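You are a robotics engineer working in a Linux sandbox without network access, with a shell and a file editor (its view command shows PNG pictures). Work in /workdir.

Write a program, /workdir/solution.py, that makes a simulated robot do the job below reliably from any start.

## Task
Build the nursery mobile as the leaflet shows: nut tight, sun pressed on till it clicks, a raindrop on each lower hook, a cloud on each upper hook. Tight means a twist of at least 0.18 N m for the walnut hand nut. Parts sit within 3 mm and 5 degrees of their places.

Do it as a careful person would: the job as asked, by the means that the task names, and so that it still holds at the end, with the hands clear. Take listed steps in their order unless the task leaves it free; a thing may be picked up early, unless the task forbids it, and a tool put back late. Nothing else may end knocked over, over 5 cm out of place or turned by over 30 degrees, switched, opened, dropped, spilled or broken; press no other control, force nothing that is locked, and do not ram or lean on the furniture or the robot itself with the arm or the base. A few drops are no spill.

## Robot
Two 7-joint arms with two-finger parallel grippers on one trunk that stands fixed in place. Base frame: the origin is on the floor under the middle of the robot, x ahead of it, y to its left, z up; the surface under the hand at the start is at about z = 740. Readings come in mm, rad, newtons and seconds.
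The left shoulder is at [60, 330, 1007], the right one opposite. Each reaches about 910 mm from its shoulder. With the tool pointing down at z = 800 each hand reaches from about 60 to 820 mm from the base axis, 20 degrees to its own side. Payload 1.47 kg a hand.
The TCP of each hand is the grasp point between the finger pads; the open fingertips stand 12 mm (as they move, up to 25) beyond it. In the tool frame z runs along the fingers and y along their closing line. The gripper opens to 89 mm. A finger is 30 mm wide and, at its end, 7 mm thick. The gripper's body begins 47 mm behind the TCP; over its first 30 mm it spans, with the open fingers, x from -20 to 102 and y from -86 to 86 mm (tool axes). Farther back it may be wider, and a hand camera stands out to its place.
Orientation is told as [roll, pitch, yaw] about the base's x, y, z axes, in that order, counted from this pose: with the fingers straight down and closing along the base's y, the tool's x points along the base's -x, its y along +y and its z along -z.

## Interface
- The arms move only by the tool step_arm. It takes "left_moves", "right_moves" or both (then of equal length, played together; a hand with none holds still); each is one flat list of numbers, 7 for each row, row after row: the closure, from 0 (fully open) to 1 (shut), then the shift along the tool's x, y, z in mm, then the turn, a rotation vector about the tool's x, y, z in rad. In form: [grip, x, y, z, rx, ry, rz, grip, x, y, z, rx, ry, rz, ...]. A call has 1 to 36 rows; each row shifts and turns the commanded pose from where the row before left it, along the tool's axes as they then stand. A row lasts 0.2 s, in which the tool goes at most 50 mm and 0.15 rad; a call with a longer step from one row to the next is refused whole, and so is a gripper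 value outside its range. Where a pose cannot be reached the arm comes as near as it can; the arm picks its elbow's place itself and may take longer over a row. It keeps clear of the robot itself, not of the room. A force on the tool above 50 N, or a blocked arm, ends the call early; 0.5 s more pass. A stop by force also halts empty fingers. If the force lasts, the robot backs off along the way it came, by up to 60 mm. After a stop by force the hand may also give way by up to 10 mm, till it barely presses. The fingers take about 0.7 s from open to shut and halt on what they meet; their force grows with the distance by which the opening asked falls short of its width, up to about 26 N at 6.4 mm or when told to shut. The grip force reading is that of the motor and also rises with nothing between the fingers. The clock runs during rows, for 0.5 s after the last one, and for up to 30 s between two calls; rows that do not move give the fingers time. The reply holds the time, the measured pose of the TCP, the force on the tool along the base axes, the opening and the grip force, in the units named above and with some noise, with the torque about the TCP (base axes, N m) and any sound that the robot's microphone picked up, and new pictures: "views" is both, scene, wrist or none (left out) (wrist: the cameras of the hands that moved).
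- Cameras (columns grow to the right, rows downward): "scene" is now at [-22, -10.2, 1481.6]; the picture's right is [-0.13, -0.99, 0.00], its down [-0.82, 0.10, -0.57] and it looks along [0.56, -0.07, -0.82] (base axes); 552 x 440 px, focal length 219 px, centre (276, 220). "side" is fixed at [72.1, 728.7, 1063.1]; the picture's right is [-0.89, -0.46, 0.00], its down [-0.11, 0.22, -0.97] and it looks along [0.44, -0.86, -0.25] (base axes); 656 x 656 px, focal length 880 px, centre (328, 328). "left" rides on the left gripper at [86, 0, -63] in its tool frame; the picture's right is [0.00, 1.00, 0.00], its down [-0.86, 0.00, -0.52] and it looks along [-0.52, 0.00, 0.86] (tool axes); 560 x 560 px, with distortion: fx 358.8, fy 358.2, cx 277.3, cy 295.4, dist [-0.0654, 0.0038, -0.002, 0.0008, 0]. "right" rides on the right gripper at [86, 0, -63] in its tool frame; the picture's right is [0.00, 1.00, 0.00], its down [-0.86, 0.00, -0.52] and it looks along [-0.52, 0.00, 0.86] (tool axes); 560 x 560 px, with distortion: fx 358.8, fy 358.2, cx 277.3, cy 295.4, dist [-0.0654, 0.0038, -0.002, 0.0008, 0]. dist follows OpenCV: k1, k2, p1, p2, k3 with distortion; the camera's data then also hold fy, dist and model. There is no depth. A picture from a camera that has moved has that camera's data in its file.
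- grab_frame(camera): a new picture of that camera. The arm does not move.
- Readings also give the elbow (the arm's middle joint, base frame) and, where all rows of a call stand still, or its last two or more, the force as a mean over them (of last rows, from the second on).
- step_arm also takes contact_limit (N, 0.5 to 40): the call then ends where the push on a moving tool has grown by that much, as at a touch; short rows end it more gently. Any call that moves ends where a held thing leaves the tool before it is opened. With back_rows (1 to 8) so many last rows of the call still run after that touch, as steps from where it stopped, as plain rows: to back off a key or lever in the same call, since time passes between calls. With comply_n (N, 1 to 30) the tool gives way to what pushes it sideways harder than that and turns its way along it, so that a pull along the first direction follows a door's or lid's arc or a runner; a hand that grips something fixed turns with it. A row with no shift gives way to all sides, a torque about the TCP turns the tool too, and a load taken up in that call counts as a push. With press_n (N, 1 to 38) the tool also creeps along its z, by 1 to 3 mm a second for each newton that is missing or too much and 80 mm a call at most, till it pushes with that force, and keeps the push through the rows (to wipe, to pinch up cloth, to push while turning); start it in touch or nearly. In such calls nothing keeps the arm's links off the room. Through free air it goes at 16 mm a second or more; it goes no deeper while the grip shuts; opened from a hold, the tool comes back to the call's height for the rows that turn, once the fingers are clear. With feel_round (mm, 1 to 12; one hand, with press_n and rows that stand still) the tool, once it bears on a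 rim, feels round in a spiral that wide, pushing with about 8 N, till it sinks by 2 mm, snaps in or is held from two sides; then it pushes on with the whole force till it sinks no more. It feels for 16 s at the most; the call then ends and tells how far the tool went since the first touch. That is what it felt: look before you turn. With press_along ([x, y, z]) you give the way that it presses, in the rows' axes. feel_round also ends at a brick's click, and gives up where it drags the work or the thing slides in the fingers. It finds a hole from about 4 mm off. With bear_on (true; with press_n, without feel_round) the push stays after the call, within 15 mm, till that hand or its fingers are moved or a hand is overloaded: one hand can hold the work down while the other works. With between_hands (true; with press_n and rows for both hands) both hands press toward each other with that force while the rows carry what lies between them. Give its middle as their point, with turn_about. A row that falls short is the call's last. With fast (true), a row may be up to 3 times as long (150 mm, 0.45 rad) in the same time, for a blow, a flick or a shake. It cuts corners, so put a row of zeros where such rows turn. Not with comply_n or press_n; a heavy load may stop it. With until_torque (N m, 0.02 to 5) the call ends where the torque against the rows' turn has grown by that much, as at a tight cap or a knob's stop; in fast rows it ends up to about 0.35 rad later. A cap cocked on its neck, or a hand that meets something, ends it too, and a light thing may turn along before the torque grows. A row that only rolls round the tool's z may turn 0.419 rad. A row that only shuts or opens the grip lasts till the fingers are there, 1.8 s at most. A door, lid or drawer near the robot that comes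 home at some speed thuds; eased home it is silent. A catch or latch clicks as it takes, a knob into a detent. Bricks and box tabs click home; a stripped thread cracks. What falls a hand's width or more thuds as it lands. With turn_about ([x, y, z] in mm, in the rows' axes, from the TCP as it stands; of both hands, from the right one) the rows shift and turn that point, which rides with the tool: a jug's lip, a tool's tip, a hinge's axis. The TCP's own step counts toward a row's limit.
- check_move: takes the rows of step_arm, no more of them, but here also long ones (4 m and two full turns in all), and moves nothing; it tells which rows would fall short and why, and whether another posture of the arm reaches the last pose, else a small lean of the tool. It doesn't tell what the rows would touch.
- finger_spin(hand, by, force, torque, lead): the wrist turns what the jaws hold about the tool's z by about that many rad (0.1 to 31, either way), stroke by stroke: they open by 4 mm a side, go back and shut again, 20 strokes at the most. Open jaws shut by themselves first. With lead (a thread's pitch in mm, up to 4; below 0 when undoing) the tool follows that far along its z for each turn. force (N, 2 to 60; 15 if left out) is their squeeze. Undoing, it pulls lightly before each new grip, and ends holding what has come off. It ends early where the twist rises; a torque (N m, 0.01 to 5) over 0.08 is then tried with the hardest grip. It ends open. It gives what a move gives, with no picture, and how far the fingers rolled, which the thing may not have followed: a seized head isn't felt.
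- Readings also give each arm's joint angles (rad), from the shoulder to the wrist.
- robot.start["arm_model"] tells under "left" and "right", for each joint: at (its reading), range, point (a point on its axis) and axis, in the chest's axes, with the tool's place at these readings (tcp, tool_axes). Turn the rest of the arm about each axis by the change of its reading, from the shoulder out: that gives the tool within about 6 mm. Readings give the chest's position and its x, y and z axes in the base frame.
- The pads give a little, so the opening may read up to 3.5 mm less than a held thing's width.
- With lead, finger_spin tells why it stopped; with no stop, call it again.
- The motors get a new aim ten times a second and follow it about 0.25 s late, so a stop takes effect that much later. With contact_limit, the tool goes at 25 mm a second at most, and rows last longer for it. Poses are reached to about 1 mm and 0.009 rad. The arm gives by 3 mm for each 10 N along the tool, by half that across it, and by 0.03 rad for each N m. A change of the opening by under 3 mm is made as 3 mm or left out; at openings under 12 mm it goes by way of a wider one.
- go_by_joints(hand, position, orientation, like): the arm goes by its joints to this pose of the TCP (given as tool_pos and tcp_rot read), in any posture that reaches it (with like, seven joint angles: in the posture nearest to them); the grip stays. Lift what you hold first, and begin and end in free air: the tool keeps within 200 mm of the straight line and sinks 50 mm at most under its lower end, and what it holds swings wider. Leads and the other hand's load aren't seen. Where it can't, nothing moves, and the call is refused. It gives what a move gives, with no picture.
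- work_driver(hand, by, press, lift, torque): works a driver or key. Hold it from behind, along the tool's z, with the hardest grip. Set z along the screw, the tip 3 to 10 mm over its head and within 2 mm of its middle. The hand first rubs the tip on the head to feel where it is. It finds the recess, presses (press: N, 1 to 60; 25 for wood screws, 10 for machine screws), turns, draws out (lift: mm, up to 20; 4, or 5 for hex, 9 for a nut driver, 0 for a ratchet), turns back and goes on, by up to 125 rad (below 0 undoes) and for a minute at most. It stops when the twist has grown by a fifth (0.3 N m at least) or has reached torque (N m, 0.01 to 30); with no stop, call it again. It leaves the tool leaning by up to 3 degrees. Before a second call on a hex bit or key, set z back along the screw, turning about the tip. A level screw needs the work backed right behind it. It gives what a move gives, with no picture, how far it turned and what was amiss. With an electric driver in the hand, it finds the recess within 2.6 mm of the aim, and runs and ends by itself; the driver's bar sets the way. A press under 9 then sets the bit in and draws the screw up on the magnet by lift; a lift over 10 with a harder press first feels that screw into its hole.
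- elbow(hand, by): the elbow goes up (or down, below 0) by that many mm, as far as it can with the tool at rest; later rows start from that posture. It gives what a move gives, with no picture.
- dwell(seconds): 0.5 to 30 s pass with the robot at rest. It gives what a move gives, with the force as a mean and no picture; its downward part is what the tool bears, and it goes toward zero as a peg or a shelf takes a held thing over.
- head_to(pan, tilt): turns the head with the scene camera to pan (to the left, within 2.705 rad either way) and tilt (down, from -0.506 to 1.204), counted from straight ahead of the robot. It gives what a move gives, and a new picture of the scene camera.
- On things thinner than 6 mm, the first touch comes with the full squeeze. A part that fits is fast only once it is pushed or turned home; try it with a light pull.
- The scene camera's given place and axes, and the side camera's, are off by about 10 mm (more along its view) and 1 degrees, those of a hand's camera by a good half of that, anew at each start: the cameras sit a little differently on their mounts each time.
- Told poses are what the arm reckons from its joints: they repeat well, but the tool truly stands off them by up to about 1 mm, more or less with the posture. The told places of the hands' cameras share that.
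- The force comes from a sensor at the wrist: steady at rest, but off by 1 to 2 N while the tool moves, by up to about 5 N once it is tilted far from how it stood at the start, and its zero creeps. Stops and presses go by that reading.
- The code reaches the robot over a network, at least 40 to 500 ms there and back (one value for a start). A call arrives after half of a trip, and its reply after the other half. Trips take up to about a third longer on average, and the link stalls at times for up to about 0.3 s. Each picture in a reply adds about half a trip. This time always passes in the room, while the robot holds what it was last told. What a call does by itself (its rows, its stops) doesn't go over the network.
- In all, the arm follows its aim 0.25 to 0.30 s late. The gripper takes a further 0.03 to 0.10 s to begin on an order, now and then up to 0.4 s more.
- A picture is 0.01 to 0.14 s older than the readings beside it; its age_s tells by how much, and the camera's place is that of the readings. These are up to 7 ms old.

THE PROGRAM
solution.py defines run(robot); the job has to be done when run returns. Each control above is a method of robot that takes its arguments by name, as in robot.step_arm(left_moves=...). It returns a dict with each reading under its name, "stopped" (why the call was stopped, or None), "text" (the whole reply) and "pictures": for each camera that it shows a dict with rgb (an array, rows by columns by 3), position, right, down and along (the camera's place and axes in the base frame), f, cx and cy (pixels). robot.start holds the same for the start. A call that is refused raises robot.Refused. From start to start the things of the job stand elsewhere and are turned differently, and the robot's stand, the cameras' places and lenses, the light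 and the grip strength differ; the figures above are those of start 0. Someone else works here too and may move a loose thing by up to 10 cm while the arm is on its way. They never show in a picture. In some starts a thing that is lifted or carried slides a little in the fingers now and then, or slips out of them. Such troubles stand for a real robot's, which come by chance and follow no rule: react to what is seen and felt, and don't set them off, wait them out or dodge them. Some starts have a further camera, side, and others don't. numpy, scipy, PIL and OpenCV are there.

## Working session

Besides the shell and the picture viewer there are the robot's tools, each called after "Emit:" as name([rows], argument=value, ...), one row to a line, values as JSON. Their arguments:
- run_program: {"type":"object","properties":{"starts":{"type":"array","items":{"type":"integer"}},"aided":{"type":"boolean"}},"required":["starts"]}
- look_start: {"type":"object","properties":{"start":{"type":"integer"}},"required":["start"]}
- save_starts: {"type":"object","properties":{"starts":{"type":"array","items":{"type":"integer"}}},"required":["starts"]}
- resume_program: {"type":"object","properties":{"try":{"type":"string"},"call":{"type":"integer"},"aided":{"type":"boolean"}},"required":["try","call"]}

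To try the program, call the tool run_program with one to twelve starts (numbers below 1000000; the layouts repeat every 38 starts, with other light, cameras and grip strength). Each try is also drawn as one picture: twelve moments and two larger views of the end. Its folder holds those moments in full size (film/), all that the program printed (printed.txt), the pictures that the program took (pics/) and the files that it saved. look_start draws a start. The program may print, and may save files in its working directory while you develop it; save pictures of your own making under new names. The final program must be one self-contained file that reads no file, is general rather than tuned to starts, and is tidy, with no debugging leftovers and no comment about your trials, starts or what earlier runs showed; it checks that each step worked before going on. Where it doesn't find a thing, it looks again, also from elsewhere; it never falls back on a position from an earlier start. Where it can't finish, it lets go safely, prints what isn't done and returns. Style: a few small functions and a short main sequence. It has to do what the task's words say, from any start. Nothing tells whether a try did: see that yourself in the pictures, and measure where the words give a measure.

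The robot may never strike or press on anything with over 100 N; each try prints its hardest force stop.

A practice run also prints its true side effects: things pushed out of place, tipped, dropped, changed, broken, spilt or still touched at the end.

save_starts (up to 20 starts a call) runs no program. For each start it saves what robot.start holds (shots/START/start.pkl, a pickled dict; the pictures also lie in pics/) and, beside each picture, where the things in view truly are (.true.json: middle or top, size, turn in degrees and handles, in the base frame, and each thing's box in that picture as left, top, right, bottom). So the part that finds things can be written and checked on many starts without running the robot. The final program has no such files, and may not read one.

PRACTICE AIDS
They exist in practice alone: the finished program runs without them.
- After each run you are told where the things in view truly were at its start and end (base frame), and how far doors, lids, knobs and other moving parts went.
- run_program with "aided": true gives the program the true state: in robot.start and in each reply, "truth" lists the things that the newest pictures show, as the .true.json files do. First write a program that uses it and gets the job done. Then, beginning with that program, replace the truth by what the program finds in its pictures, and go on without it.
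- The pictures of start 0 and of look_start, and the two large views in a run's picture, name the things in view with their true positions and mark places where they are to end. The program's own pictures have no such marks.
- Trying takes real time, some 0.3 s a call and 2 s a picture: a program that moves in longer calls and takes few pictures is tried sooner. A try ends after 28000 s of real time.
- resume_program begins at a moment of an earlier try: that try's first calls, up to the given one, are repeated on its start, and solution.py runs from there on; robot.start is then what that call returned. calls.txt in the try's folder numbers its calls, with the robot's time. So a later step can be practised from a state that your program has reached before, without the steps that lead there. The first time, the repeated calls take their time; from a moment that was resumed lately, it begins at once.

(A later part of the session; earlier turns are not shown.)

Emit:
run_program(starts=[115,117,119,121,123,127,138,140,144,145,148,151], aided=false)

```text
start 115: the program ran to its end; ended at 28 s after 20 calls; force stops 0; side effects: none; picture: runs/046_start115/film.png
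truly, at the start (base frame, mm): mobile post middle [528.0, 149.0, 852.0], turned -91.0 degrees; teal felt ring middle [516.0, 289.0, 752.0], turned -91.0 degrees; large hook cross middle [335.0, 234.0, 756.0], turned -91.0 degrees; white spacer sleeve middle [484.0, 214.0, 769.0], turned -1.0 degrees; small hook cross middle [480.0, -160.0, 756.0], turned -91.0 degrees; red spacer ring middle [298.0, 86.0, 752.0], turned -116.0 degrees; blue felt raindrop middle [371.0, -294.0, 772.0], turned -53.0 degrees; white felt cloud middle [449.0, -280.0, 771.0], turned -108.0 degrees; blue felt raindrop middle [289.0, -283.0, 772.0], turned 56.0 degrees; white felt cloud middle [368.0, -142.0, 774.0], turned -63.0 degrees; blue felt raindrop middle [261.0, -166.0, 779.0], turned -174.0 degrees; white felt cloud middle [294.0, -25.0, 774.0], turned -121.0 degrees; blue felt raindrop middle [222.0, -289.0, 772.0], turned -75.0 degrees; white felt cloud middle [369.0, -75.0, 774.0], turned 176.0 degrees; walnut hand nut middle [231.0, -67.0, 754.0], turned 43.0 degrees; yellow felt sun middle [537.0, -71.0, 762.0], turned -91.0 degrees
truly, at the end (base frame, mm): mobile post middle [528.0, 149.0, 852.0], turned -91.0 degrees; teal felt ring middle [516.0, 289.0, 752.0], turned -91.0 degrees; large hook cross middle [335.0, 234.0, 756.0], turned -91.0 degrees; white spacer sleeve middle [484.0, 214.0, 769.0], turned -1.0 degrees; small hook cross middle [480.0, -160.0, 756.0], turned -91.0 degrees; red spacer ring middle [298.0, 86.0, 752.0], turned -116.0 degrees; blue felt raindrop middle [371.0, -294.0, 772.0], turned -53.0 degrees; white felt cloud middle [449.0, -280.0, 771.0], turned -108.0 degrees; blue felt raindrop middle [289.0, -283.0, 772.0], turned 56.0 degrees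; white felt cloud middle [368.0, -142.0, 774.0], turned -63.0 degrees; blue felt raindrop middle [261.0, -166.0, 779.0], turned -174.0 degrees; white felt cloud middle [294.0, -25.0, 774.0], turned -121.0 degrees; blue felt raindrop middle [222.0, -289.0, 772.0], turned -75.0 degrees; white felt cloud middle [369.0, -75.0, 774.0], turned 176.0 degrees; walnut hand nut middle [231.0, -67.0, 754.0], turned 43.0 degrees; yellow felt sun middle [537.0, -71.0, 762.0], turned -91.0 degrees
find_base: the right arm fell short: stopped (right hand): the arm was blocked; the commanded pose is now the measured one
find_base: the right arm fell short: stopped (right hand): the arm was blocked; the commanded pose is now the measured one
find_base: the right arm fell short: stopped (right hand): the arm was blocked; the commanded pose is now the measured one
find_base: the right arm fell short: stopped (right hand): the arm was blocked; the commanded pose is now the measured one
find_base: the right arm fell short: stopped (right hand): the arm was blocked; the commanded pose is now the measured one
find_base: the right arm fell short: stopped (right hand): the arm was blocked; the commanded pose is now the measured one
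Not finished, because the right arm fell short: stopped (right hand): the arm was blocked; the commanded pose is now the measured one. Not in place: post, teal ring, large cross, sleeve, small cross, red ring, nut, sun, raindrop, cloud, raindrop, cloud, raindrop, cloud, raindrop, cloud.

start 117: the program ran to its end; ended at 1140 s after 536 calls; force stops 0; side effects: none; picture: runs/046_start117/film.png
truly, at the start (base frame, mm): mobile post middle [578.0, 199.0, 852.0], turned -91.0 degrees; teal felt ring middle [566.0, 339.0, 752.0], turned -91.0 degrees; large hook cross middle [385.0, 284.0, 756.0], turned -91.0 degrees; white spacer sleeve middle [526.0, 267.0, 769.0], turned -57.0 degrees; small hook cross middle [530.0, -110.0, 756.0], turned -91.0 degrees; red spacer ring middle [420.0, -99.0, 752.0], turned -21.0 degrees; blue felt raindrop middle [493.0, -13.0, 779.0], turned -108.0 degrees; white felt cloud middle [352.0, 96.0, 774.0], turned -52.0 degrees; blue felt raindrop middle [415.0, -244.0, 772.0], turned 123.0 degrees; white felt cloud middle [354.0, -154.0, 774.0], turned -91.0 degrees; blue felt raindrop middle [473.0, -226.0, 772.0], turned 72.0 degrees; white felt cloud middle [397.0, -24.0, 774.0], turned 12.0 degrees; blue felt raindrop middle [288.0, -244.0, 772.0], turned -129.0 degrees; white felt cloud middle [353.0, -88.0, 774.0], turned 138.0 degrees; walnut hand nut middle [289.0, -80.0, 754.0], turned 169.0 degrees; yellow felt sun middle [564.0, 63.0, 762.0], turned 97.0 degrees
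truly, at the end (base frame, mm): mobile post middle [461.0, 91.0, 854.0], turned -92.0 degrees; teal felt ring middle [461.0, 90.0, 776.0], turned -165.0 degrees; large hook cross middle [460.0, 91.0, 858.0], turned -92.0 degrees; white spacer sleeve middle [460.0, 91.0, 885.0], turned -93.0 degrees; small hook cross middle [460.0, 91.0, 915.0], turned -92.0 degrees; red spacer ring middle [461.0, 91.0, 926.0], turned -22.0 degrees; blue felt raindrop middle [463.0, 170.0, 825.0], turned 178.0 degrees; white felt cloud middle [421.0, 134.0, 887.0], turned -136.0 degrees; blue felt raindrop middle [540.0, 88.0, 825.0], turned 88.0 degrees; white felt cloud middle [418.0, 52.0, 887.0], turned -47.0 degrees; blue felt raindrop middle [458.0, 11.0, 825.0], turned 178.0 degrees; white felt cloud middle [500.0, 49.0, 887.0], turned 43.0 degrees; blue felt raindrop middle [380.0, 94.0, 825.0], turned 88.0 degrees; white felt cloud middle [503.0, 131.0, 887.0], turned 133.0 degrees; walnut hand nut middle [461.0, 91.0, 938.0], turned 148.0 degrees; yellow felt sun middle [461.0, 91.0, 964.0], turned -110.0 degrees
hang: the cloud is not in the hand

start 119: the program ran to its end; ended at 1207 s after 488 calls; force stops 0; side effects: none; picture: runs/046_start119/film.png
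truly, at the start (base frame, mm): mobile post middle [528.0, 149.0, 852.0], turned -91.0 degrees; teal felt ring middle [516.0, 290.0, 752.0], turned -91.0 degrees; large hook cross middle [335.0, 234.0, 756.0], turned -91.0 degrees; white spacer sleeve middle [597.0, 278.0, 769.0], turned -29.0 degrees; small hook cross middle [480.0, -160.0, 756.0], turned -91.0 degrees; red spacer ring middle [229.0, 54.0, 752.0], turned 92.0 degrees; blue felt raindrop middle [298.0, 69.0, 779.0], turned -112.0 degrees; white felt cloud middle [378.0, -146.0, 774.0], turned 27.0 degrees; blue felt raindrop middle [300.0, 8.0, 779.0], turned -46.0 degrees; white felt cloud middle [248.0, -84.0, 774.0], turned -15.0 degrees; blue felt raindrop middle [290.0, -273.0, 772.0], turned 109.0 degrees; white felt cloud middle [257.0, -205.0, 774.0], turned 111.0 degrees; blue felt raindrop middle [415.0, -253.0, 779.0], turned 8.0 degrees; white felt cloud middle [337.0, -216.0, 774.0], turned 153.0 degrees; walnut hand nut middle [310.0, -47.0, 754.0], turned -134.0 degrees; yellow felt sun middle [537.0, -71.0, 762.0], turned -91.0 degrees
truly, at the end (base frame, mm): mobile post middle [411.0, 41.0, 854.0], turned -93.0 degrees; teal felt ring middle [411.0, 41.0, 776.0], turned 86.0 degrees; large hook cross middle [411.0, 41.0, 858.0], turned -93.0 degrees; white spacer sleeve middle [411.0, 41.0, 885.0], turned 20.0 degrees; small hook cross middle [411.0, 41.0, 915.0], turned -93.0 degrees; red spacer ring middle [410.0, 41.0, 926.0], turned 111.0 degrees; blue felt raindrop middle [415.0, 121.0, 825.0], turned -3.0 degrees; white felt cloud middle [450.0, -2.0, 887.0], turned 42.0 degrees; blue felt raindrop middle [406.0, -38.0, 825.0], turned 177.0 degrees; white felt cloud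 middle [372.0, 85.0, 887.0], turned 43.0 degrees; blue felt raindrop middle [331.0, 45.0, 825.0], turned 87.0 degrees; white felt cloud middle [454.0, 80.0, 887.0], turned 132.0 degrees; blue felt raindrop middle [490.0, 37.0, 825.0], turned -92.0 degrees; white felt cloud middle [367.0, 2.0, 887.0], turned -48.0 degrees; walnut hand nut middle [411.0, 41.0, 938.0], turned -34.0 degrees; yellow felt sun middle [411.0, 41.0, 964.0], turned 143.0 degrees

start 121: the program ran to its end; ended at 1277 s after 501 calls; force stops 0; side effects: none; picture: runs/046_start121/film.png
truly, at the start (base frame, mm): mobile post middle [528.0, 49.0, 852.0], turned -91.0 degrees; teal felt ring middle [516.0, 190.0, 752.0], turned -91.0 degrees; large hook cross middle [335.0, 134.0, 756.0], turned -91.0 degrees; white spacer sleeve middle [514.0, 115.0, 769.0], turned -91.0 degrees; small hook cross middle [480.0, -260.0, 756.0], turned -91.0 degrees; red spacer ring middle [235.0, 2.0, 752.0], turned -169.0 degrees; blue felt raindrop middle [291.0, -119.0, 779.0], turned 47.0 degrees; white felt cloud middle [425.0, -385.0, 767.0], turned 130.0 degrees; blue felt raindrop middle [243.0, -112.0, 779.0], turned 80.0 degrees; white felt cloud middle [256.0, -388.0, 767.0], turned -7.0 degrees; blue felt raindrop middle [301.0, -27.0, 779.0], turned -8.0 degrees; white felt cloud middle [365.0, -182.0, 774.0], turned 30.0 degrees; blue felt raindrop middle [296.0, -271.0, 779.0], turned -122.0 degrees; white felt cloud middle [328.0, -350.0, 774.0], turned -13.0 degrees; walnut hand nut middle [285.0, -203.0, 754.0], turned -39.0 degrees; yellow felt sun middle [513.0, -160.0, 762.0], turned -6.0 degrees
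truly, at the end (base frame, mm): mobile post middle [410.0, -59.0, 854.0], turned -92.0 degrees; teal felt ring middle [410.0, -58.0, 776.0], turned 86.0 degrees; large hook cross middle [410.0, -58.0, 858.0], turned -92.0 degrees; white spacer sleeve middle [410.0, -59.0, 885.0], turned -93.0 degrees; small hook cross middle [410.0, -58.0, 915.0], turned -92.0 degrees; red spacer ring middle [410.0, -58.0, 926.0], turned 167.0 degrees; blue felt raindrop middle [407.0, -139.0, 825.0], turned -3.0 degrees; white felt cloud middle [371.0, -16.0, 887.0], turned -137.0 degrees; blue felt raindrop middle [413.0, 21.0, 825.0], turned -2.0 degrees; white felt cloud middle [453.0, -19.0, 887.0], turned -47.0 degrees; blue felt raindrop middle [490.0, -62.0, 825.0], turned 88.0 degrees; white felt cloud middle [450.0, -101.0, 887.0], turned -136.0 degrees; blue felt raindrop middle [330.0, -56.0, 825.0], turned 87.0 degrees; white felt cloud middle [368.0, -98.0, 887.0], turned -47.0 degrees; walnut hand nut middle [410.0, -59.0, 938.0], turned 28.0 degrees; yellow felt sun middle [410.0, -59.0, 964.0], turned -1.0 degrees

start 123: the program ran to its end; ended at 1056 s after 496 calls; force stops 0; side effects: none; picture: runs/046_start123/film.png
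truly, at the start (base frame, mm): mobile post middle [528.0, 149.0, 852.0], turned -91.0 degrees; teal felt ring middle [516.0, 290.0, 752.0], turned -91.0 degrees; large hook cross middle [335.0, 234.0, 756.0], turned -91.0 degrees; white spacer sleeve middle [421.0, -58.0, 769.0], turned -137.0 degrees; small hook cross middle [480.0, -160.0, 756.0], turned -91.0 degrees; red spacer ring middle [298.0, 85.0, 752.0], turned 138.0 degrees; blue felt raindrop middle [301.0, -71.0, 779.0], turned -6.0 degrees; white felt cloud middle [367.0, -217.0, 774.0], turned -105.0 degrees; blue felt raindrop middle [265.0, -144.0, 779.0], turned -128.0 degrees; white felt cloud middle [332.0, -294.0, 767.0], turned 177.0 degrees; blue felt raindrop middle [289.0, -199.0, 779.0], turned -123.0 degrees; white felt cloud middle [367.0, -155.0, 774.0], turned 179.0 degrees; blue felt raindrop middle [249.0, -289.0, 772.0], turned -114.0 degrees; white felt cloud middle [425.0, -253.0, 774.0], turned 167.0 degrees; walnut hand nut middle [299.0, -18.0, 754.0], turned 103.0 degrees; yellow felt sun middle [537.0, -71.0, 762.0], turned -91.0 degrees
truly, at the end (base frame, mm): mobile post middle [411.0, 41.0, 854.0], turned -91.0 degrees; teal felt ring middle [411.0, 41.0, 776.0], turned 85.0 degrees; large hook cross middle [411.0, 41.0, 858.0], turned -92.0 degrees; white spacer sleeve middle [410.0, 41.0, 885.0], turned -160.0 degrees; small hook cross middle [411.0, 41.0, 915.0], turned -92.0 degrees; red spacer ring middle [411.0, 41.0, 926.0], turned 24.0 degrees; blue felt raindrop middle [491.0, 39.0, 825.0], turned 89.0 degrees; white felt cloud middle [453.0, 81.0, 887.0], turned -47.0 degrees; blue felt raindrop middle [413.0, 121.0, 825.0], turned 179.0 degrees; white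 felt cloud middle [368.0, 2.0, 887.0], turned -47.0 degrees; blue felt raindrop middle [331.0, 43.0, 825.0], turned 88.0 degrees; white felt cloud middle [371.0, 84.0, 887.0], turned -137.0 degrees; blue felt raindrop middle [409.0, -38.0, 825.0], turned 178.0 degrees; white felt cloud middle [450.0, -1.0, 887.0], turned -136.0 degrees; walnut hand nut middle [411.0, 41.0, 938.0], turned -170.0 degrees; yellow felt sun middle [411.0, 41.0, 964.0], turned 141.0 degrees

start 127: the program ran to its end; ended at 835 s after 381 calls; force stops 0; side effects: none; picture: runs/046_start127/film.png
truly, at the start (base frame, mm): mobile post middle [578.0, 199.0, 852.0], turned -91.0 degrees; teal felt ring middle [566.0, 340.0, 752.0], turned -91.0 degrees; large hook cross middle [385.0, 284.0, 756.0], turned -91.0 degrees; white spacer sleeve middle [548.0, 271.0, 769.0], turned -17.0 degrees; small hook cross middle [530.0, -110.0, 756.0], turned -91.0 degrees; red spacer ring middle [344.0, 54.0, 752.0], turned 159.0 degrees; blue felt raindrop middle [382.0, 0.0, 779.0], turned -4.0 degrees; white felt cloud middle [424.0, -183.0, 774.0], turned -86.0 degrees; blue felt raindrop middle [437.0, -87.0, 779.0], turned 56.0 degrees; white felt cloud middle [324.0, -248.0, 748.0], turned -25.0 degrees; blue felt raindrop middle [370.0, -145.0, 779.0], turned 23.0 degrees; white felt cloud middle [465.0, -238.0, 767.0], turned -7.0 degrees; blue felt raindrop middle [284.0, -109.0, 779.0], turned 65.0 degrees; white felt cloud middle [560.0, -203.0, 774.0], turned 164.0 degrees; walnut hand nut middle [447.0, -18.0, 754.0], turned -32.0 degrees; yellow felt sun middle [587.0, -21.0, 762.0], turned -91.0 degrees
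truly, at the end (base frame, mm): mobile post middle [460.0, 92.0, 854.0], turned -91.0 degrees; teal felt ring middle [460.0, 91.0, 776.0], turned 167.0 degrees; large hook cross middle [460.0, 92.0, 858.0], turned -91.0 degrees; white spacer sleeve middle [460.0, 92.0, 885.0], turned -48.0 degrees; small hook cross middle [460.0, 92.0, 915.0], turned 179.0 degrees; red spacer ring middle [460.0, 93.0, 926.0], turned 45.0 degrees; blue felt raindrop middle [338.0, -55.0, 779.0], turned 1.0 degrees; white felt cloud middle [424.0, -183.0, 774.0], turned -86.0 degrees; blue felt raindrop middle [437.0, -87.0, 779.0], turned 56.0 degrees; white felt cloud middle [324.0, -248.0, 748.0], turned -25.0 degrees; blue felt raindrop middle [370.0, -145.0, 779.0], turned 23.0 degrees; white felt cloud middle [465.0, -238.0, 767.0], turned -7.0 degrees; blue felt raindrop middle [284.0, -109.0, 779.0], turned 65.0 degrees; white felt cloud middle [560.0, -203.0, 774.0], turned 164.0 degrees; walnut hand nut middle [384.0, -81.0, 754.0], turned -35.0 degrees; yellow felt sun middle [587.0, -21.0, 762.0], turned -91.0 degrees
make_room: the fingers missed the nut
stack: there is no room to take the nut
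stack: there is no room to take the nut
stack: there is no room to take the nut
stack: there is no room to take the nut
stack: there is no room to take the nut
stack: there is no room to take the nut
Not finished, because there is no room to take the nut. Not in place: nut, sun, raindrop, cloud, raindrop, cloud, raindrop, cloud, raindrop, cloud.

start 138: the program ran to its end; ended at 1176 s after 535 calls; force stops 0; side effects: none; picture: runs/046_start138/film.png
truly, at the start (base frame, mm): mobile post middle [578.0, 249.0, 852.0], turned -91.0 degrees; teal felt ring middle [566.0, 390.0, 752.0], turned -91.0 degrees; large hook cross middle [385.0, 334.0, 756.0], turned -91.0 degrees; white spacer sleeve middle [540.0, 332.0, 769.0], turned 110.0 degrees; small hook cross middle [535.0, -39.0, 756.0], turned 74.0 degrees; red spacer ring middle [322.0, 183.0, 752.0], turned 6.0 degrees; blue felt raindrop middle [299.0, -82.0, 779.0], turned -124.0 degrees; white felt cloud middle [361.0, 20.0, 774.0], turned 46.0 degrees; blue felt raindrop middle [335.0, -173.0, 772.0], turned 99.0 degrees; white felt cloud middle [298.0, -19.0, 774.0], turned -29.0 degrees; blue felt raindrop middle [412.0, -48.0, 779.0], turned -142.0 degrees; white felt cloud middle [485.0, -188.0, 767.0], turned -180.0 degrees; blue felt raindrop middle [289.0, -205.0, 748.0], turned 177.0 degrees; white felt cloud middle [409.0, -193.0, 751.0], turned 174.0 degrees; walnut hand nut middle [322.0, 81.0, 754.0], turned -26.0 degrees; yellow felt sun middle [574.0, 128.0, 762.0], turned 148.0 degrees
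truly, at the end (base frame, mm): mobile post middle [461.0, 141.0, 854.0], turned -94.0 degrees; teal felt ring middle [461.0, 142.0, 776.0], turned 177.0 degrees; large hook cross middle [461.0, 141.0, 858.0], turned 175.0 degrees; white spacer sleeve middle [461.0, 141.0, 885.0], turned 84.0 degrees; small hook cross middle [461.0, 141.0, 915.0], turned 175.0 degrees; red spacer ring middle [462.0, 141.0, 926.0], turned -139.0 degrees; blue felt raindrop middle [381.0, 148.0, 825.0], turned -95.0 degrees; white felt cloud middle [416.0, 104.0, 887.0], turned 130.0 degrees; blue felt raindrop middle [540.0, 135.0, 825.0], turned 85.0 degrees; white felt cloud middle [505.0, 179.0, 887.0], turned -50.0 degrees; blue felt raindrop middle [467.0, 220.0, 825.0], turned 175.0 degrees; white felt cloud middle [499.0, 97.0, 887.0], turned -139.0 degrees; blue felt raindrop middle [454.0, 61.0, 825.0], turned 175.0 degrees; white felt cloud middle [423.0, 185.0, 887.0], turned 41.0 degrees; walnut hand nut middle [461.0, 141.0, 938.0], turned 84.0 degrees; yellow felt sun middle [461.0, 141.0, 964.0], turned 178.0 degrees

start 140: the program ran to its end; ended at 1676 s after 676 calls; force stops 0; side effects: none; picture: runs/046_start140/film.png
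truly, at the start (base frame, mm): mobile post middle [528.0, 99.0, 852.0], turned -91.0 degrees; teal felt ring middle [516.0, 240.0, 752.0], turned -91.0 degrees; large hook cross middle [335.0, 184.0, 756.0], turned -91.0 degrees; white spacer sleeve middle [536.0, 170.0, 769.0], turned -73.0 degrees; small hook cross middle [480.0, -210.0, 756.0], turned -91.0 degrees; red spacer ring middle [283.0, -113.0, 752.0], turned 176.0 degrees; blue felt raindrop middle [288.0, -260.0, 779.0], turned 43.0 degrees; white felt cloud middle [306.0, -166.0, 774.0], turned -91.0 degrees; blue felt raindrop middle [367.0, -354.0, 748.0], turned -176.0 degrees; white felt cloud middle [359.0, -145.0, 774.0], turned -83.0 degrees; blue felt raindrop middle [227.0, -176.0, 779.0], turned -61.0 degrees; white felt cloud middle [465.0, -300.0, 774.0], turned 172.0 degrees; blue felt raindrop middle [239.0, -263.0, 779.0], turned -91.0 degrees; white felt cloud middle [346.0, -249.0, 774.0], turned 152.0 degrees; walnut hand nut middle [280.0, 4.0, 754.0], turned -138.0 degrees; yellow felt sun middle [523.0, -23.0, 762.0], turned 60.0 degrees
truly, at the end (base frame, mm): mobile post middle [411.0, -9.0, 854.0], turned -92.0 degrees; teal felt ring middle [411.0, -9.0, 776.0], turned 12.0 degrees; large hook cross middle [411.0, -9.0, 858.0], turned 88.0 degrees; white spacer sleeve middle [410.0, -9.0, 885.0], turned -159.0 degrees; small hook cross middle [410.0, -9.0, 915.0], turned 178.0 degrees; red spacer ring middle [410.0, -9.0, 926.0], turned -85.0 degrees; blue felt raindrop middle [490.0, -11.0, 825.0], turned -92.0 degrees; white felt cloud middle [453.0, 31.0, 887.0], turned -47.0 degrees; blue felt raindrop middle [413.0, 71.0, 825.0], turned -2.0 degrees; white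 felt cloud middle [371.0, 34.0, 887.0], turned -137.0 degrees; blue felt raindrop middle [331.0, -7.0, 825.0], turned 88.0 degrees; white felt cloud middle [450.0, -52.0, 887.0], turned -138.0 degrees; blue felt raindrop middle [409.0, -89.0, 825.0], turned 178.0 degrees; white felt cloud middle [368.0, -49.0, 887.0], turned 133.0 degrees; walnut hand nut middle [411.0, -9.0, 938.0], turned -160.0 degrees; yellow felt sun middle [411.0, -9.0, 964.0], turned -71.0 degrees
stack: the large cross is not in the hand
hang: the raindrop is not in the hand
hang: the cloud is not in the hand

start 144: the program ran to its end; ended at 1350 s after 620 calls; force stops 0; side effects: none; picture: runs/046_start144/film.png
truly, at the start (base frame, mm): mobile post middle [578.0, 99.0, 852.0], turned -91.0 degrees; teal felt ring middle [566.0, 239.0, 752.0], turned -91.0 degrees; large hook cross middle [371.0, 273.0, 756.0], turned 91.0 degrees; white spacer sleeve middle [544.0, 153.0, 769.0], turned 110.0 degrees; small hook cross middle [530.0, -210.0, 756.0], turned -91.0 degrees; red spacer ring middle [381.0, 128.0, 752.0], turned 60.0 degrees; blue felt raindrop middle [329.0, 63.0, 779.0], turned 41.0 degrees; white felt cloud middle [440.0, -346.0, 751.0], turned 179.0 degrees; blue felt raindrop middle [283.0, -353.0, 748.0], turned -172.0 degrees; white felt cloud middle [347.0, -133.0, 774.0], turned 138.0 degrees; blue felt raindrop middle [337.0, -254.0, 779.0], turned 99.0 degrees; white felt cloud middle [337.0, -197.0, 774.0], turned 62.0 degrees; blue felt raindrop middle [346.0, -73.0, 779.0], turned -1.0 degrees; white felt cloud middle [411.0, -118.0, 774.0], turned -134.0 degrees; walnut hand nut middle [304.0, 117.0, 754.0], turned -50.0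 degrees; yellow felt sun middle [578.0, -3.0, 762.0], turned 92.0 degrees
truly, at the end (base frame, mm): mobile post middle [460.0, -9.0, 854.0], turned -91.0 degrees; teal felt ring middle [460.0, -10.0, 776.0], turned 110.0 degrees; large hook cross middle [460.0, -9.0, 858.0], turned 178.0 degrees; white spacer sleeve middle [460.0, -9.0, 885.0], turned 110.0 degrees; small hook cross middle [460.0, -9.0, 915.0], turned 178.0 degrees; red spacer ring middle [460.0, -9.0, 926.0], turned -68.0 degrees; blue felt raindrop middle [457.0, -89.0, 825.0], turned -2.0 degrees; white felt cloud middle [420.0, 33.0, 887.0], turned -137.0 degrees; blue felt raindrop middle [462.0, 71.0, 825.0], turned 178.0 degrees; white felt cloud middle [502.0, 31.0, 887.0], turned 134.0 degrees; blue felt raindrop middle [380.0, -7.0, 825.0], turned 88.0 degrees; white felt cloud middle [500.0, -52.0, 887.0], turned 43.0 degrees; blue felt raindrop middle [540.0, -12.0, 825.0], turned -92.0 degrees; white felt cloud middle [418.0, -49.0, 887.0], turned -47.0 degrees; walnut hand nut middle [460.0, -9.0, 938.0], turned -51.0 degrees; yellow felt sun middle [460.0, -9.0, 964.0], turned 78.0 degrees
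stack: the large cross is not in the hand
hang: the cloud is not in the hand

start 145: the program ran to its end; ended at 1117 s after 525 calls; force stops 0; side effects: none; picture: runs/046_start145/film.png
truly, at the start (base frame, mm): mobile post middle [628.0, 49.0, 852.0], turned -91.0 degrees; teal felt ring middle [616.0, 190.0, 752.0], turned -91.0 degrees; large hook cross middle [435.0, 134.0, 756.0], turned -91.0 degrees; white spacer sleeve middle [565.0, 123.0, 769.0], turned -100.0 degrees; small hook cross middle [580.0, -260.0, 756.0], turned -91.0 degrees; red spacer ring middle [397.0, -255.0, 752.0], turned -140.0 degrees; blue felt raindrop middle [334.0, -198.0, 779.0], turned -145.0 degrees; white felt cloud middle [332.0, -318.0, 774.0], turned 70.0 degrees; blue felt raindrop middle [398.0, -89.0, 779.0], turned -97.0 degrees; white felt cloud middle [352.0, -391.0, 767.0], turned 151.0 degrees; blue felt raindrop middle [340.0, -255.0, 779.0], turned -91.0 degrees; white felt cloud middle [469.0, -166.0, 774.0], turned -20.0 degrees; blue felt raindrop middle [421.0, -403.0, 748.0], turned -180.0 degrees; white felt cloud middle [480.0, -270.0, 774.0], turned -41.0 degrees; walnut hand nut middle [615.0, 112.0, 754.0], turned 170.0 degrees; yellow felt sun middle [637.0, -171.0, 762.0], turned -91.0 degrees
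truly, at the end (base frame, mm): mobile post middle [511.0, -59.0, 854.0], turned -92.0 degrees; teal felt ring middle [511.0, -59.0, 776.0], turned -31.0 degrees; large hook cross middle [511.0, -59.0, 858.0], turned -92.0 degrees; white spacer sleeve middle [511.0, -60.0, 885.0], turned -122.0 degrees; small hook cross middle [511.0, -59.0, 915.0], turned 178.0 degrees; red spacer ring middle [511.0, -59.0, 926.0], turned -101.0 degrees; blue felt raindrop middle [508.0, -139.0, 825.0], turned 178.0 degrees; white felt cloud middle [468.0, -99.0, 887.0], turned -47.0 degrees; blue felt raindrop middle [590.0, -61.0, 825.0], turned -92.0 degrees; white felt cloud middle [553.0, -20.0, 887.0], turned 133.0 degrees; blue felt raindrop middle [431.0, -57.0, 825.0], turned -92.0 degrees; white felt cloud middle [471.0, -16.0, 887.0], turned 43.0 degrees; blue felt raindrop middle [513.0, 21.0, 825.0], turned -2.0 degrees; white felt cloud middle [550.0, -101.0, 887.0], turned 43.0 degrees; walnut hand nut middle [511.0, -59.0, 938.0], turned -169.0 degrees; yellow felt sun middle [511.0, -59.0, 964.0], turned 143.0 degrees
stack: the fingers missed the red ring

start 148: the program ran to its end; ended at 1250 s after 568 calls; force stops 0; side effects: none; picture: runs/046_start148/film.png
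truly, at the start (base frame, mm): mobile post middle [578.0, 99.0, 852.0], turned -91.0 degrees; teal felt ring middle [547.0, 191.0, 752.0], turned -87.0 degrees; large hook cross middle [385.0, 184.0, 756.0], turned -91.0 degrees; white spacer sleeve middle [639.0, 228.0, 769.0], turned 19.0 degrees; small hook cross middle [530.0, -210.0, 756.0], turned -91.0 degrees; red spacer ring middle [349.0, -67.0, 752.0], turned -167.0 degrees; blue felt raindrop middle [415.0, -136.0, 779.0], turned -18.0 degrees; white felt cloud middle [467.0, -103.0, 774.0], turned 178.0 degrees; blue felt raindrop middle [384.0, -352.0, 751.0], turned 6.0 degrees; white felt cloud middle [305.0, -347.0, 751.0], turned 176.0 degrees; blue felt raindrop middle [434.0, -320.0, 772.0], turned 76.0 degrees; white felt cloud middle [363.0, -214.0, 774.0], turned 177.0 degrees; blue felt raindrop middle [314.0, -262.0, 779.0], turned -101.0 degrees; white felt cloud middle [416.0, -255.0, 774.0], turned -91.0 degrees; walnut hand nut middle [298.0, -154.0, 754.0], turned 71.0 degrees; yellow felt sun middle [587.0, -121.0, 762.0], turned -91.0 degrees
truly, at the end (base frame, mm): mobile post middle [461.0, -9.0, 854.0], turned -89.0 degrees; teal felt ring middle [460.0, -9.0, 776.0], turned 147.0 degrees; large hook cross middle [460.0, -9.0, 858.0], turned -89.0 degrees; white spacer sleeve middle [460.0, -9.0, 885.0], turned -140.0 degrees; small hook cross middle [460.0, -9.0, 915.0], turned -180.0 degrees; red spacer ring middle [460.0, -9.0, 926.0], turned -45.0 degrees; blue felt raindrop middle [461.0, -89.0, 825.0], turned -179.0 degrees; white felt cloud middle [502.0, 33.0, 887.0], turned 136.0 degrees; blue felt raindrop middle [459.0, 71.0, 825.0], turned -179.0 degrees;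 white felt cloud middle [420.0, 32.0, 887.0], turned 42.0 degrees; blue felt raindrop middle [380.0, -10.0, 825.0], turned 91.0 degrees; white felt cloud middle [419.0, -50.0, 887.0], turned 135.0 degrees; blue felt raindrop middle [540.0, -8.0, 825.0], turned -89.0 degrees; white felt cloud middle [502.0, -50.0, 887.0], turned -134.0 degrees; walnut hand nut middle [461.0, -9.0, 938.0], turned 52.0 degrees; yellow felt sun middle [461.0, -9.0, 964.0], turned 142.0 degrees
hang: the raindrop is not in the hand

start 151: the program ran to its end; ended at 1217 s after 549 calls; force stops 0; side effects: none; picture: runs/046_start151/film.png
truly, at the start (base frame, mm): mobile post middle [628.0, 99.0, 852.0], turned -91.0 degrees; teal felt ring middle [616.0, 240.0, 752.0], turned -91.0 degrees; large hook cross middle [417.0, 263.0, 756.0], turned -90.0 degrees; white spacer sleeve middle [614.0, 165.0, 769.0], turned -91.0 degrees; small hook cross middle [580.0, -210.0, 756.0], turned -91.0 degrees; red spacer ring middle [483.0, -118.0, 752.0], turned -127.0 degrees; blue felt raindrop middle [417.0, -163.0, 779.0], turned -68.0 degrees; white felt cloud middle [413.0, -103.0, 774.0], turned -108.0 degrees; blue felt raindrop middle [527.0, -362.0, 750.0], turned 169.0 degrees; white felt cloud middle [456.0, -351.0, 748.0], turned 15.0 degrees; blue felt raindrop middle [366.0, -108.0, 779.0], turned 161.0 degrees; white felt cloud middle [402.0, -39.0, 774.0], turned 171.0 degrees; blue felt raindrop middle [362.0, -345.0, 772.0], turned -121.0 degrees; white felt cloud middle [380.0, -263.0, 774.0], turned -90.0 degrees; walnut hand nut middle [503.0, 108.0, 754.0], turned -172.0 degrees; yellow felt sun middle [637.0, -121.0, 762.0], turned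 -91.0 degrees
truly, at the end (base frame, mm): mobile post middle [511.0, -9.0, 854.0], turned -92.0 degrees; teal felt ring middle [511.0, -9.0, 776.0], turned 135.0 degrees; large hook cross middle [511.0, -9.0, 858.0], turned -92.0 degrees; white spacer sleeve middle [510.0, -9.0, 885.0], turned -93.0 degrees; small hook cross middle [511.0, -9.0, 915.0], turned 178.0 degrees; red spacer ring middle [510.0, -9.0, 926.0], turned -130.0 degrees; blue felt raindrop middle [591.0, -11.0, 825.0], turned -92.0 degrees; white felt cloud middle [553.0, 31.0, 887.0], turned -47.0 degrees; blue felt raindrop middle [513.0, 71.0, 825.0], turned -1.0 degrees; white felt cloud middle [471.0, 34.0, 887.0], turned -137.0 degrees; blue felt raindrop middle [509.0, -89.0, 825.0], turned 178.0 degrees; white felt cloud middle [551.0, -51.0, 887.0], turned -137.0 degrees; blue felt raindrop middle [431.0, -7.0, 825.0], turned -92.0 degrees; white felt cloud middle [468.0, -49.0, 887.0], turned 133.0 degrees; walnut hand nut middle [511.0, -9.0, 938.0], turned 143.0 degrees; yellow felt sun middle [511.0, -9.0, 964.0], turned 143.0 degrees
```

```bash
cd /workdir; cat runs/046_start115/calls.txt | cut -c1-200; ls runs/046_start115/film runs/046_start115/pics
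```

```text
1 1.4 s step_arm
2 2.9 s step_arm
3 5.4 s go_by_joints
4 7.9 s go_by_joints
5 9.9 s go_by_joints
6 11.0 s step_arm
7 12.1 s step_arm
8 13.4 s go_by_joints
9 14.5 s step_arm
10 15.6 s step_arm
11 16.9 s go_by_joints
12 18.0 s step_arm
13 19.1 s step_arm
14 20.4 s go_by_joints
15 21.5 s step_arm
16 22.5 s step_arm
17 23.9 s go_by_joints
18 25.0 s step_arm
19 26.1 s step_arm
20 27.4 s go_by_joints
runs/046_start115/film:
00_0s.png
01_0s.png
02_5s.png
03_5s.png
04_11s.png
05_11s.png
06_17s.png
07_17s.png
08_23s.png
09_23s.png
10_28s.png
11_28s.png

runs/046_start115/pics:
000_left.json
000_left.png
000_right.json
000_right.png
000_scene.json
000_scene.png
000_side.json
000_side.png
```

View /workdir/runs/046_start115/film.png

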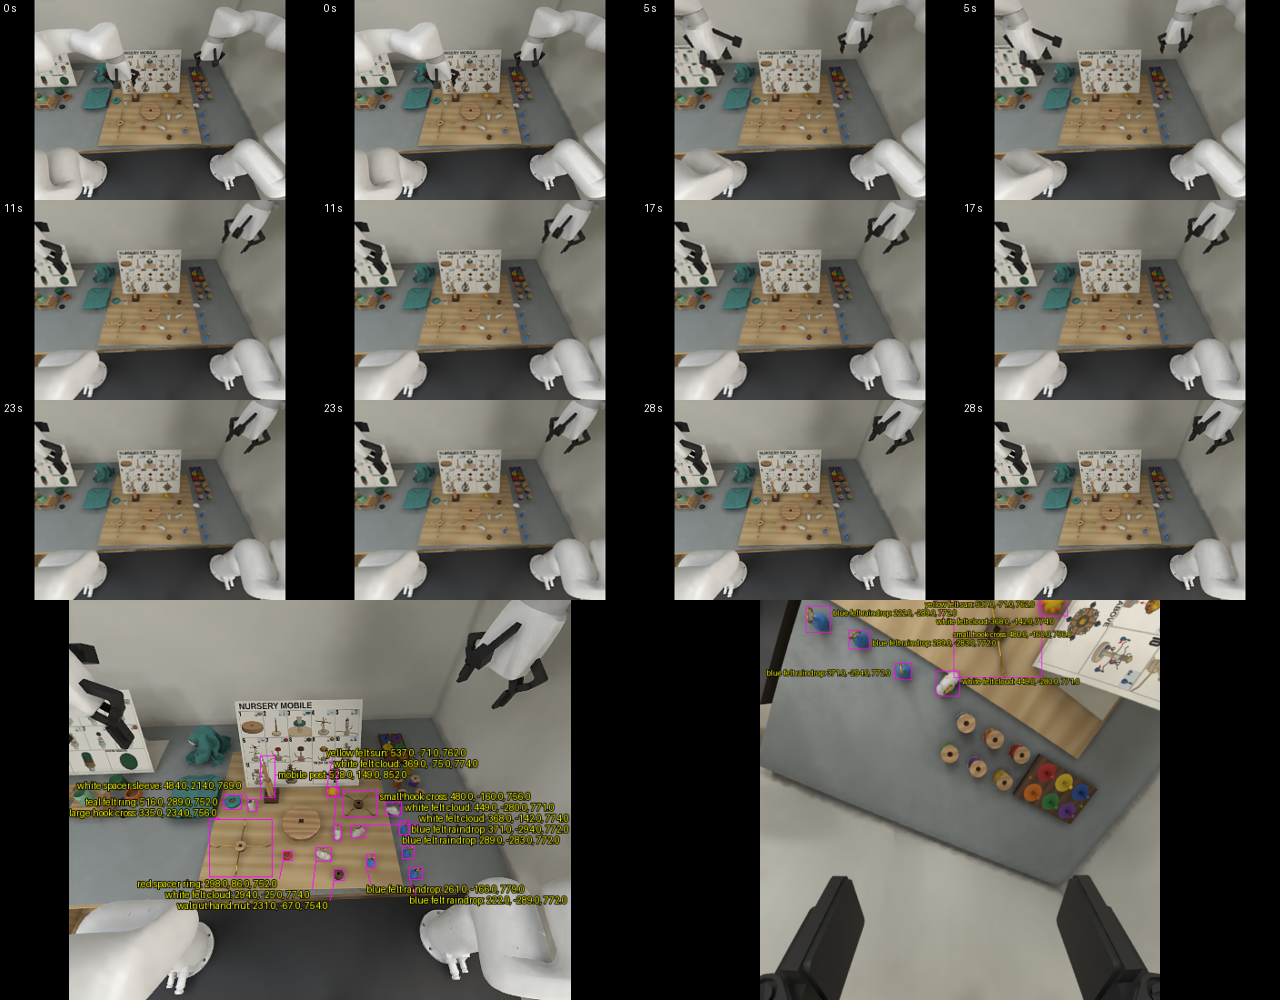

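Emit:
save_starts(starts=[115,127])

```text
shots/115: start.pkl, pics/000_scene.true.json, pics/000_right.true.json, pics/000_left.true.json, pics/000_side.true.json
shots/127: start.pkl, pics/000_scene.true.json, pics/000_right.true.json, pics/000_left.true.json, pics/000_side.true.json
```

```bash
cd /workdir; wc -l src/*.py; cat src/40_arm.py
```

```text
  150 src/10_geometry.py
  168 src/20_camera.py
  194 src/30_shapes.py
  126 src/35_find.py
  119 src/40_arm.py
  229 src/50_plan.py
  222 src/60_look.py
  232 src/70_handle.py
  241 src/80_steps.py
 1681 total


# ---------------------------------------------------------------- arms

class Arm:
    def __init__(self, robot, side):
        self.robot, self.side = robot, side
        self.chain = Chain(robot.start['arm_model'][side], np.array(robot.start['chest position']))
        self.rest = pose(290, self.chain.point[0, 1], 1230, np.pi) @ DOWN
        self.mount = NOMINAL_MOUNT
        self.opening, self.trail = 89., []
        self.load = self.grip = self.hold = self.outline = self.origin = None
        self.read(robot.start)

    def read(self, reply):
        roll, pitch, yaw = reply[self.side + '_tcp_rot']
        self.tool = pose(*reply[self.side + '_tool_pos'], yaw, pitch, roll) @ DOWN
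        self.joints = np.array(reply[self.side + '_joint angles'])
        self.force = np.array(reply[self.side + '_wrist_force'])
        self.gap = reply[self.side + '_finger_gap']
        return reply

    def call(self, control, **arguments):
        try:
            return self.read(getattr(self.robot, control)(**arguments))
        except self.robot.Refused as refusal:
            raise Trouble(f'{control} was refused: {refusal}') from refusal

    def play(self, steps, **options):
        """Plays shifts and turns along the tool's axes, at the present opening."""
        rows = np.column_stack([np.full(len(steps), 1 - self.opening / 89), steps])
        for first in range(0, len(rows), 36):
            reply = self.call('step_arm', **{self.side + '_moves': rows[first:first + 36].ravel().tolist()}, **options)
            if reply['stopped']:
                break
        return reply

    def wait(self, rows=1, **options):
        return self.play(np.zeros((rows, 6)), **options)

    def line(self, target, limit=None, stride=25.):
        """Moves the tool straight to a pose, or till it touches something, and tells whether it got there.

        The report of a lost load doesn't end the move: soft things give it when they flex. The hold is seen later.
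        """
        for _ in range(4):
            whole = difference(target, self.tool)
            count = int(max(size(whole[:3]) / stride, size(whole[3:]) / .1)) + 1
            way = nudged(self.tool, np.outer(np.arange(count + 1) / count, whole))
            options = {'contact_limit': limit} if limit else {}
            stopped = self.play(difference(inverse(way[:-1]) @ way[1:], np.eye(4)), **options)['stopped']
            if 'left the tool' not in (stopped or ''):
                break
        return not stopped

    def glide(self, *targets, limit=5., stride=25.):
        """Straight moves into a narrow place, which have to meet nothing. The way back is kept."""
        for target in targets:
            self.trail.append(self.tool)
            self.line(target, limit, stride)
            if gap_between(self.tool, target) > 3:
                raise Trouble(f'the {self.side} hand was held up')

    def withdraw(self):
        while self.trail:
            self.line(self.trail.pop(), 12.)

    def spread(self, opening):
        """Opens or shuts the fingers. If they stop short, they get more time: they may have begun late."""
        self.opening = opening
        self.wait(2)
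        if abs(self.gap - opening) > 3:
            self.wait(2)

    def has(self, width):
        """Whether the fingers stand as they would on a thing of this width."""
        return .6 * width < self.gap < width + 3.5

    def release(self, back=75):
        """Opens the fingers and draws them back, by that much or as far as the arm reaches."""
        self.spread(self.grip.wide)
        backs = self.tool @ [pose(z=-back * share) for share in (1, .75, .53, .33)]
        self.load, self.trail = None, [backs[np.argmin(np.isnan(self.chain.solve(backs)[:, 0]))]]
        self.withdraw()

    def swing(self, *postures):
        """Goes from posture to posture by the joints, in pieces short enough to keep to the straight way."""
        for goal in postures:
            count = int(np.ceil(abs(goal - self.joints).max() / 1.5 - .01))
            for posture in np.linspace(self.joints, goal, count + 1)[1:]:
                tool = self.chain.forward(posture)[0][0]
                angle = Rotation.from_matrix((tool @ DOWN)[:3, :3]).as_euler('xyz')
                for _ in range(2):
                    reply = self.call('go_by_joints', hand=self.side, position=tool[:3, 3].tolist(),
                                      orientation=angle.tolist(), like=posture.tolist())
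                    if 'left the tool' not in (reply['stopped'] or ''):
                        break
                note('POSTURE', posture, self.joints) if abs(posture - self.joints).max() > .15 else None  #DBG
                if gap_between(self.tool, tool) > 8:
                    raise Trouble(f'the {self.side} arm fell short: {reply["stopped"]}')

    def look(self):
        picture = self.wait(views='wrist')['pictures'][self.side]
        return View(picture, self.tool, self.mount, self.gap)

    def limbs(self, joints):
        """The tool poses, and balls round the forearm and wrist, for these postures."""
        tools, points, axes = self.chain.forward(joints)
        offsets = np.array([(0, 0), (0, 55), (60, 62), (70, 0), (120, 52), (150, 10), (210, 0), (275, 0)])
        forearm = points[:, 4, None] + np.sign(self.rest[1, 3]) * offsets @ axes[:, 4:6]
        centres = np.concatenate([points[:, 3, None], forearm, carried(tools, np.outer([-175, -215, -260], UP))], 1)
        return tools, centres, np.array([60., 54., 50., 50., 50., 50., 56., 56., 56., 48., 48., 52.])

    def balls(self):
        """Balls round the arm and hand as they stand."""
        _, centres, radii = self.limbs(self.joints)
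        boxes = corners(hand_boxes(self.opening))
        hand = carried(self.tool, np.unique((boxes[:, None] + boxes[:, :, None]).reshape(-1, 3) / 2, axis=0))
        return np.vstack([np.column_stack([centres[0], radii]), np.column_stack([hand, np.full(len(hand), 2.)])])
```

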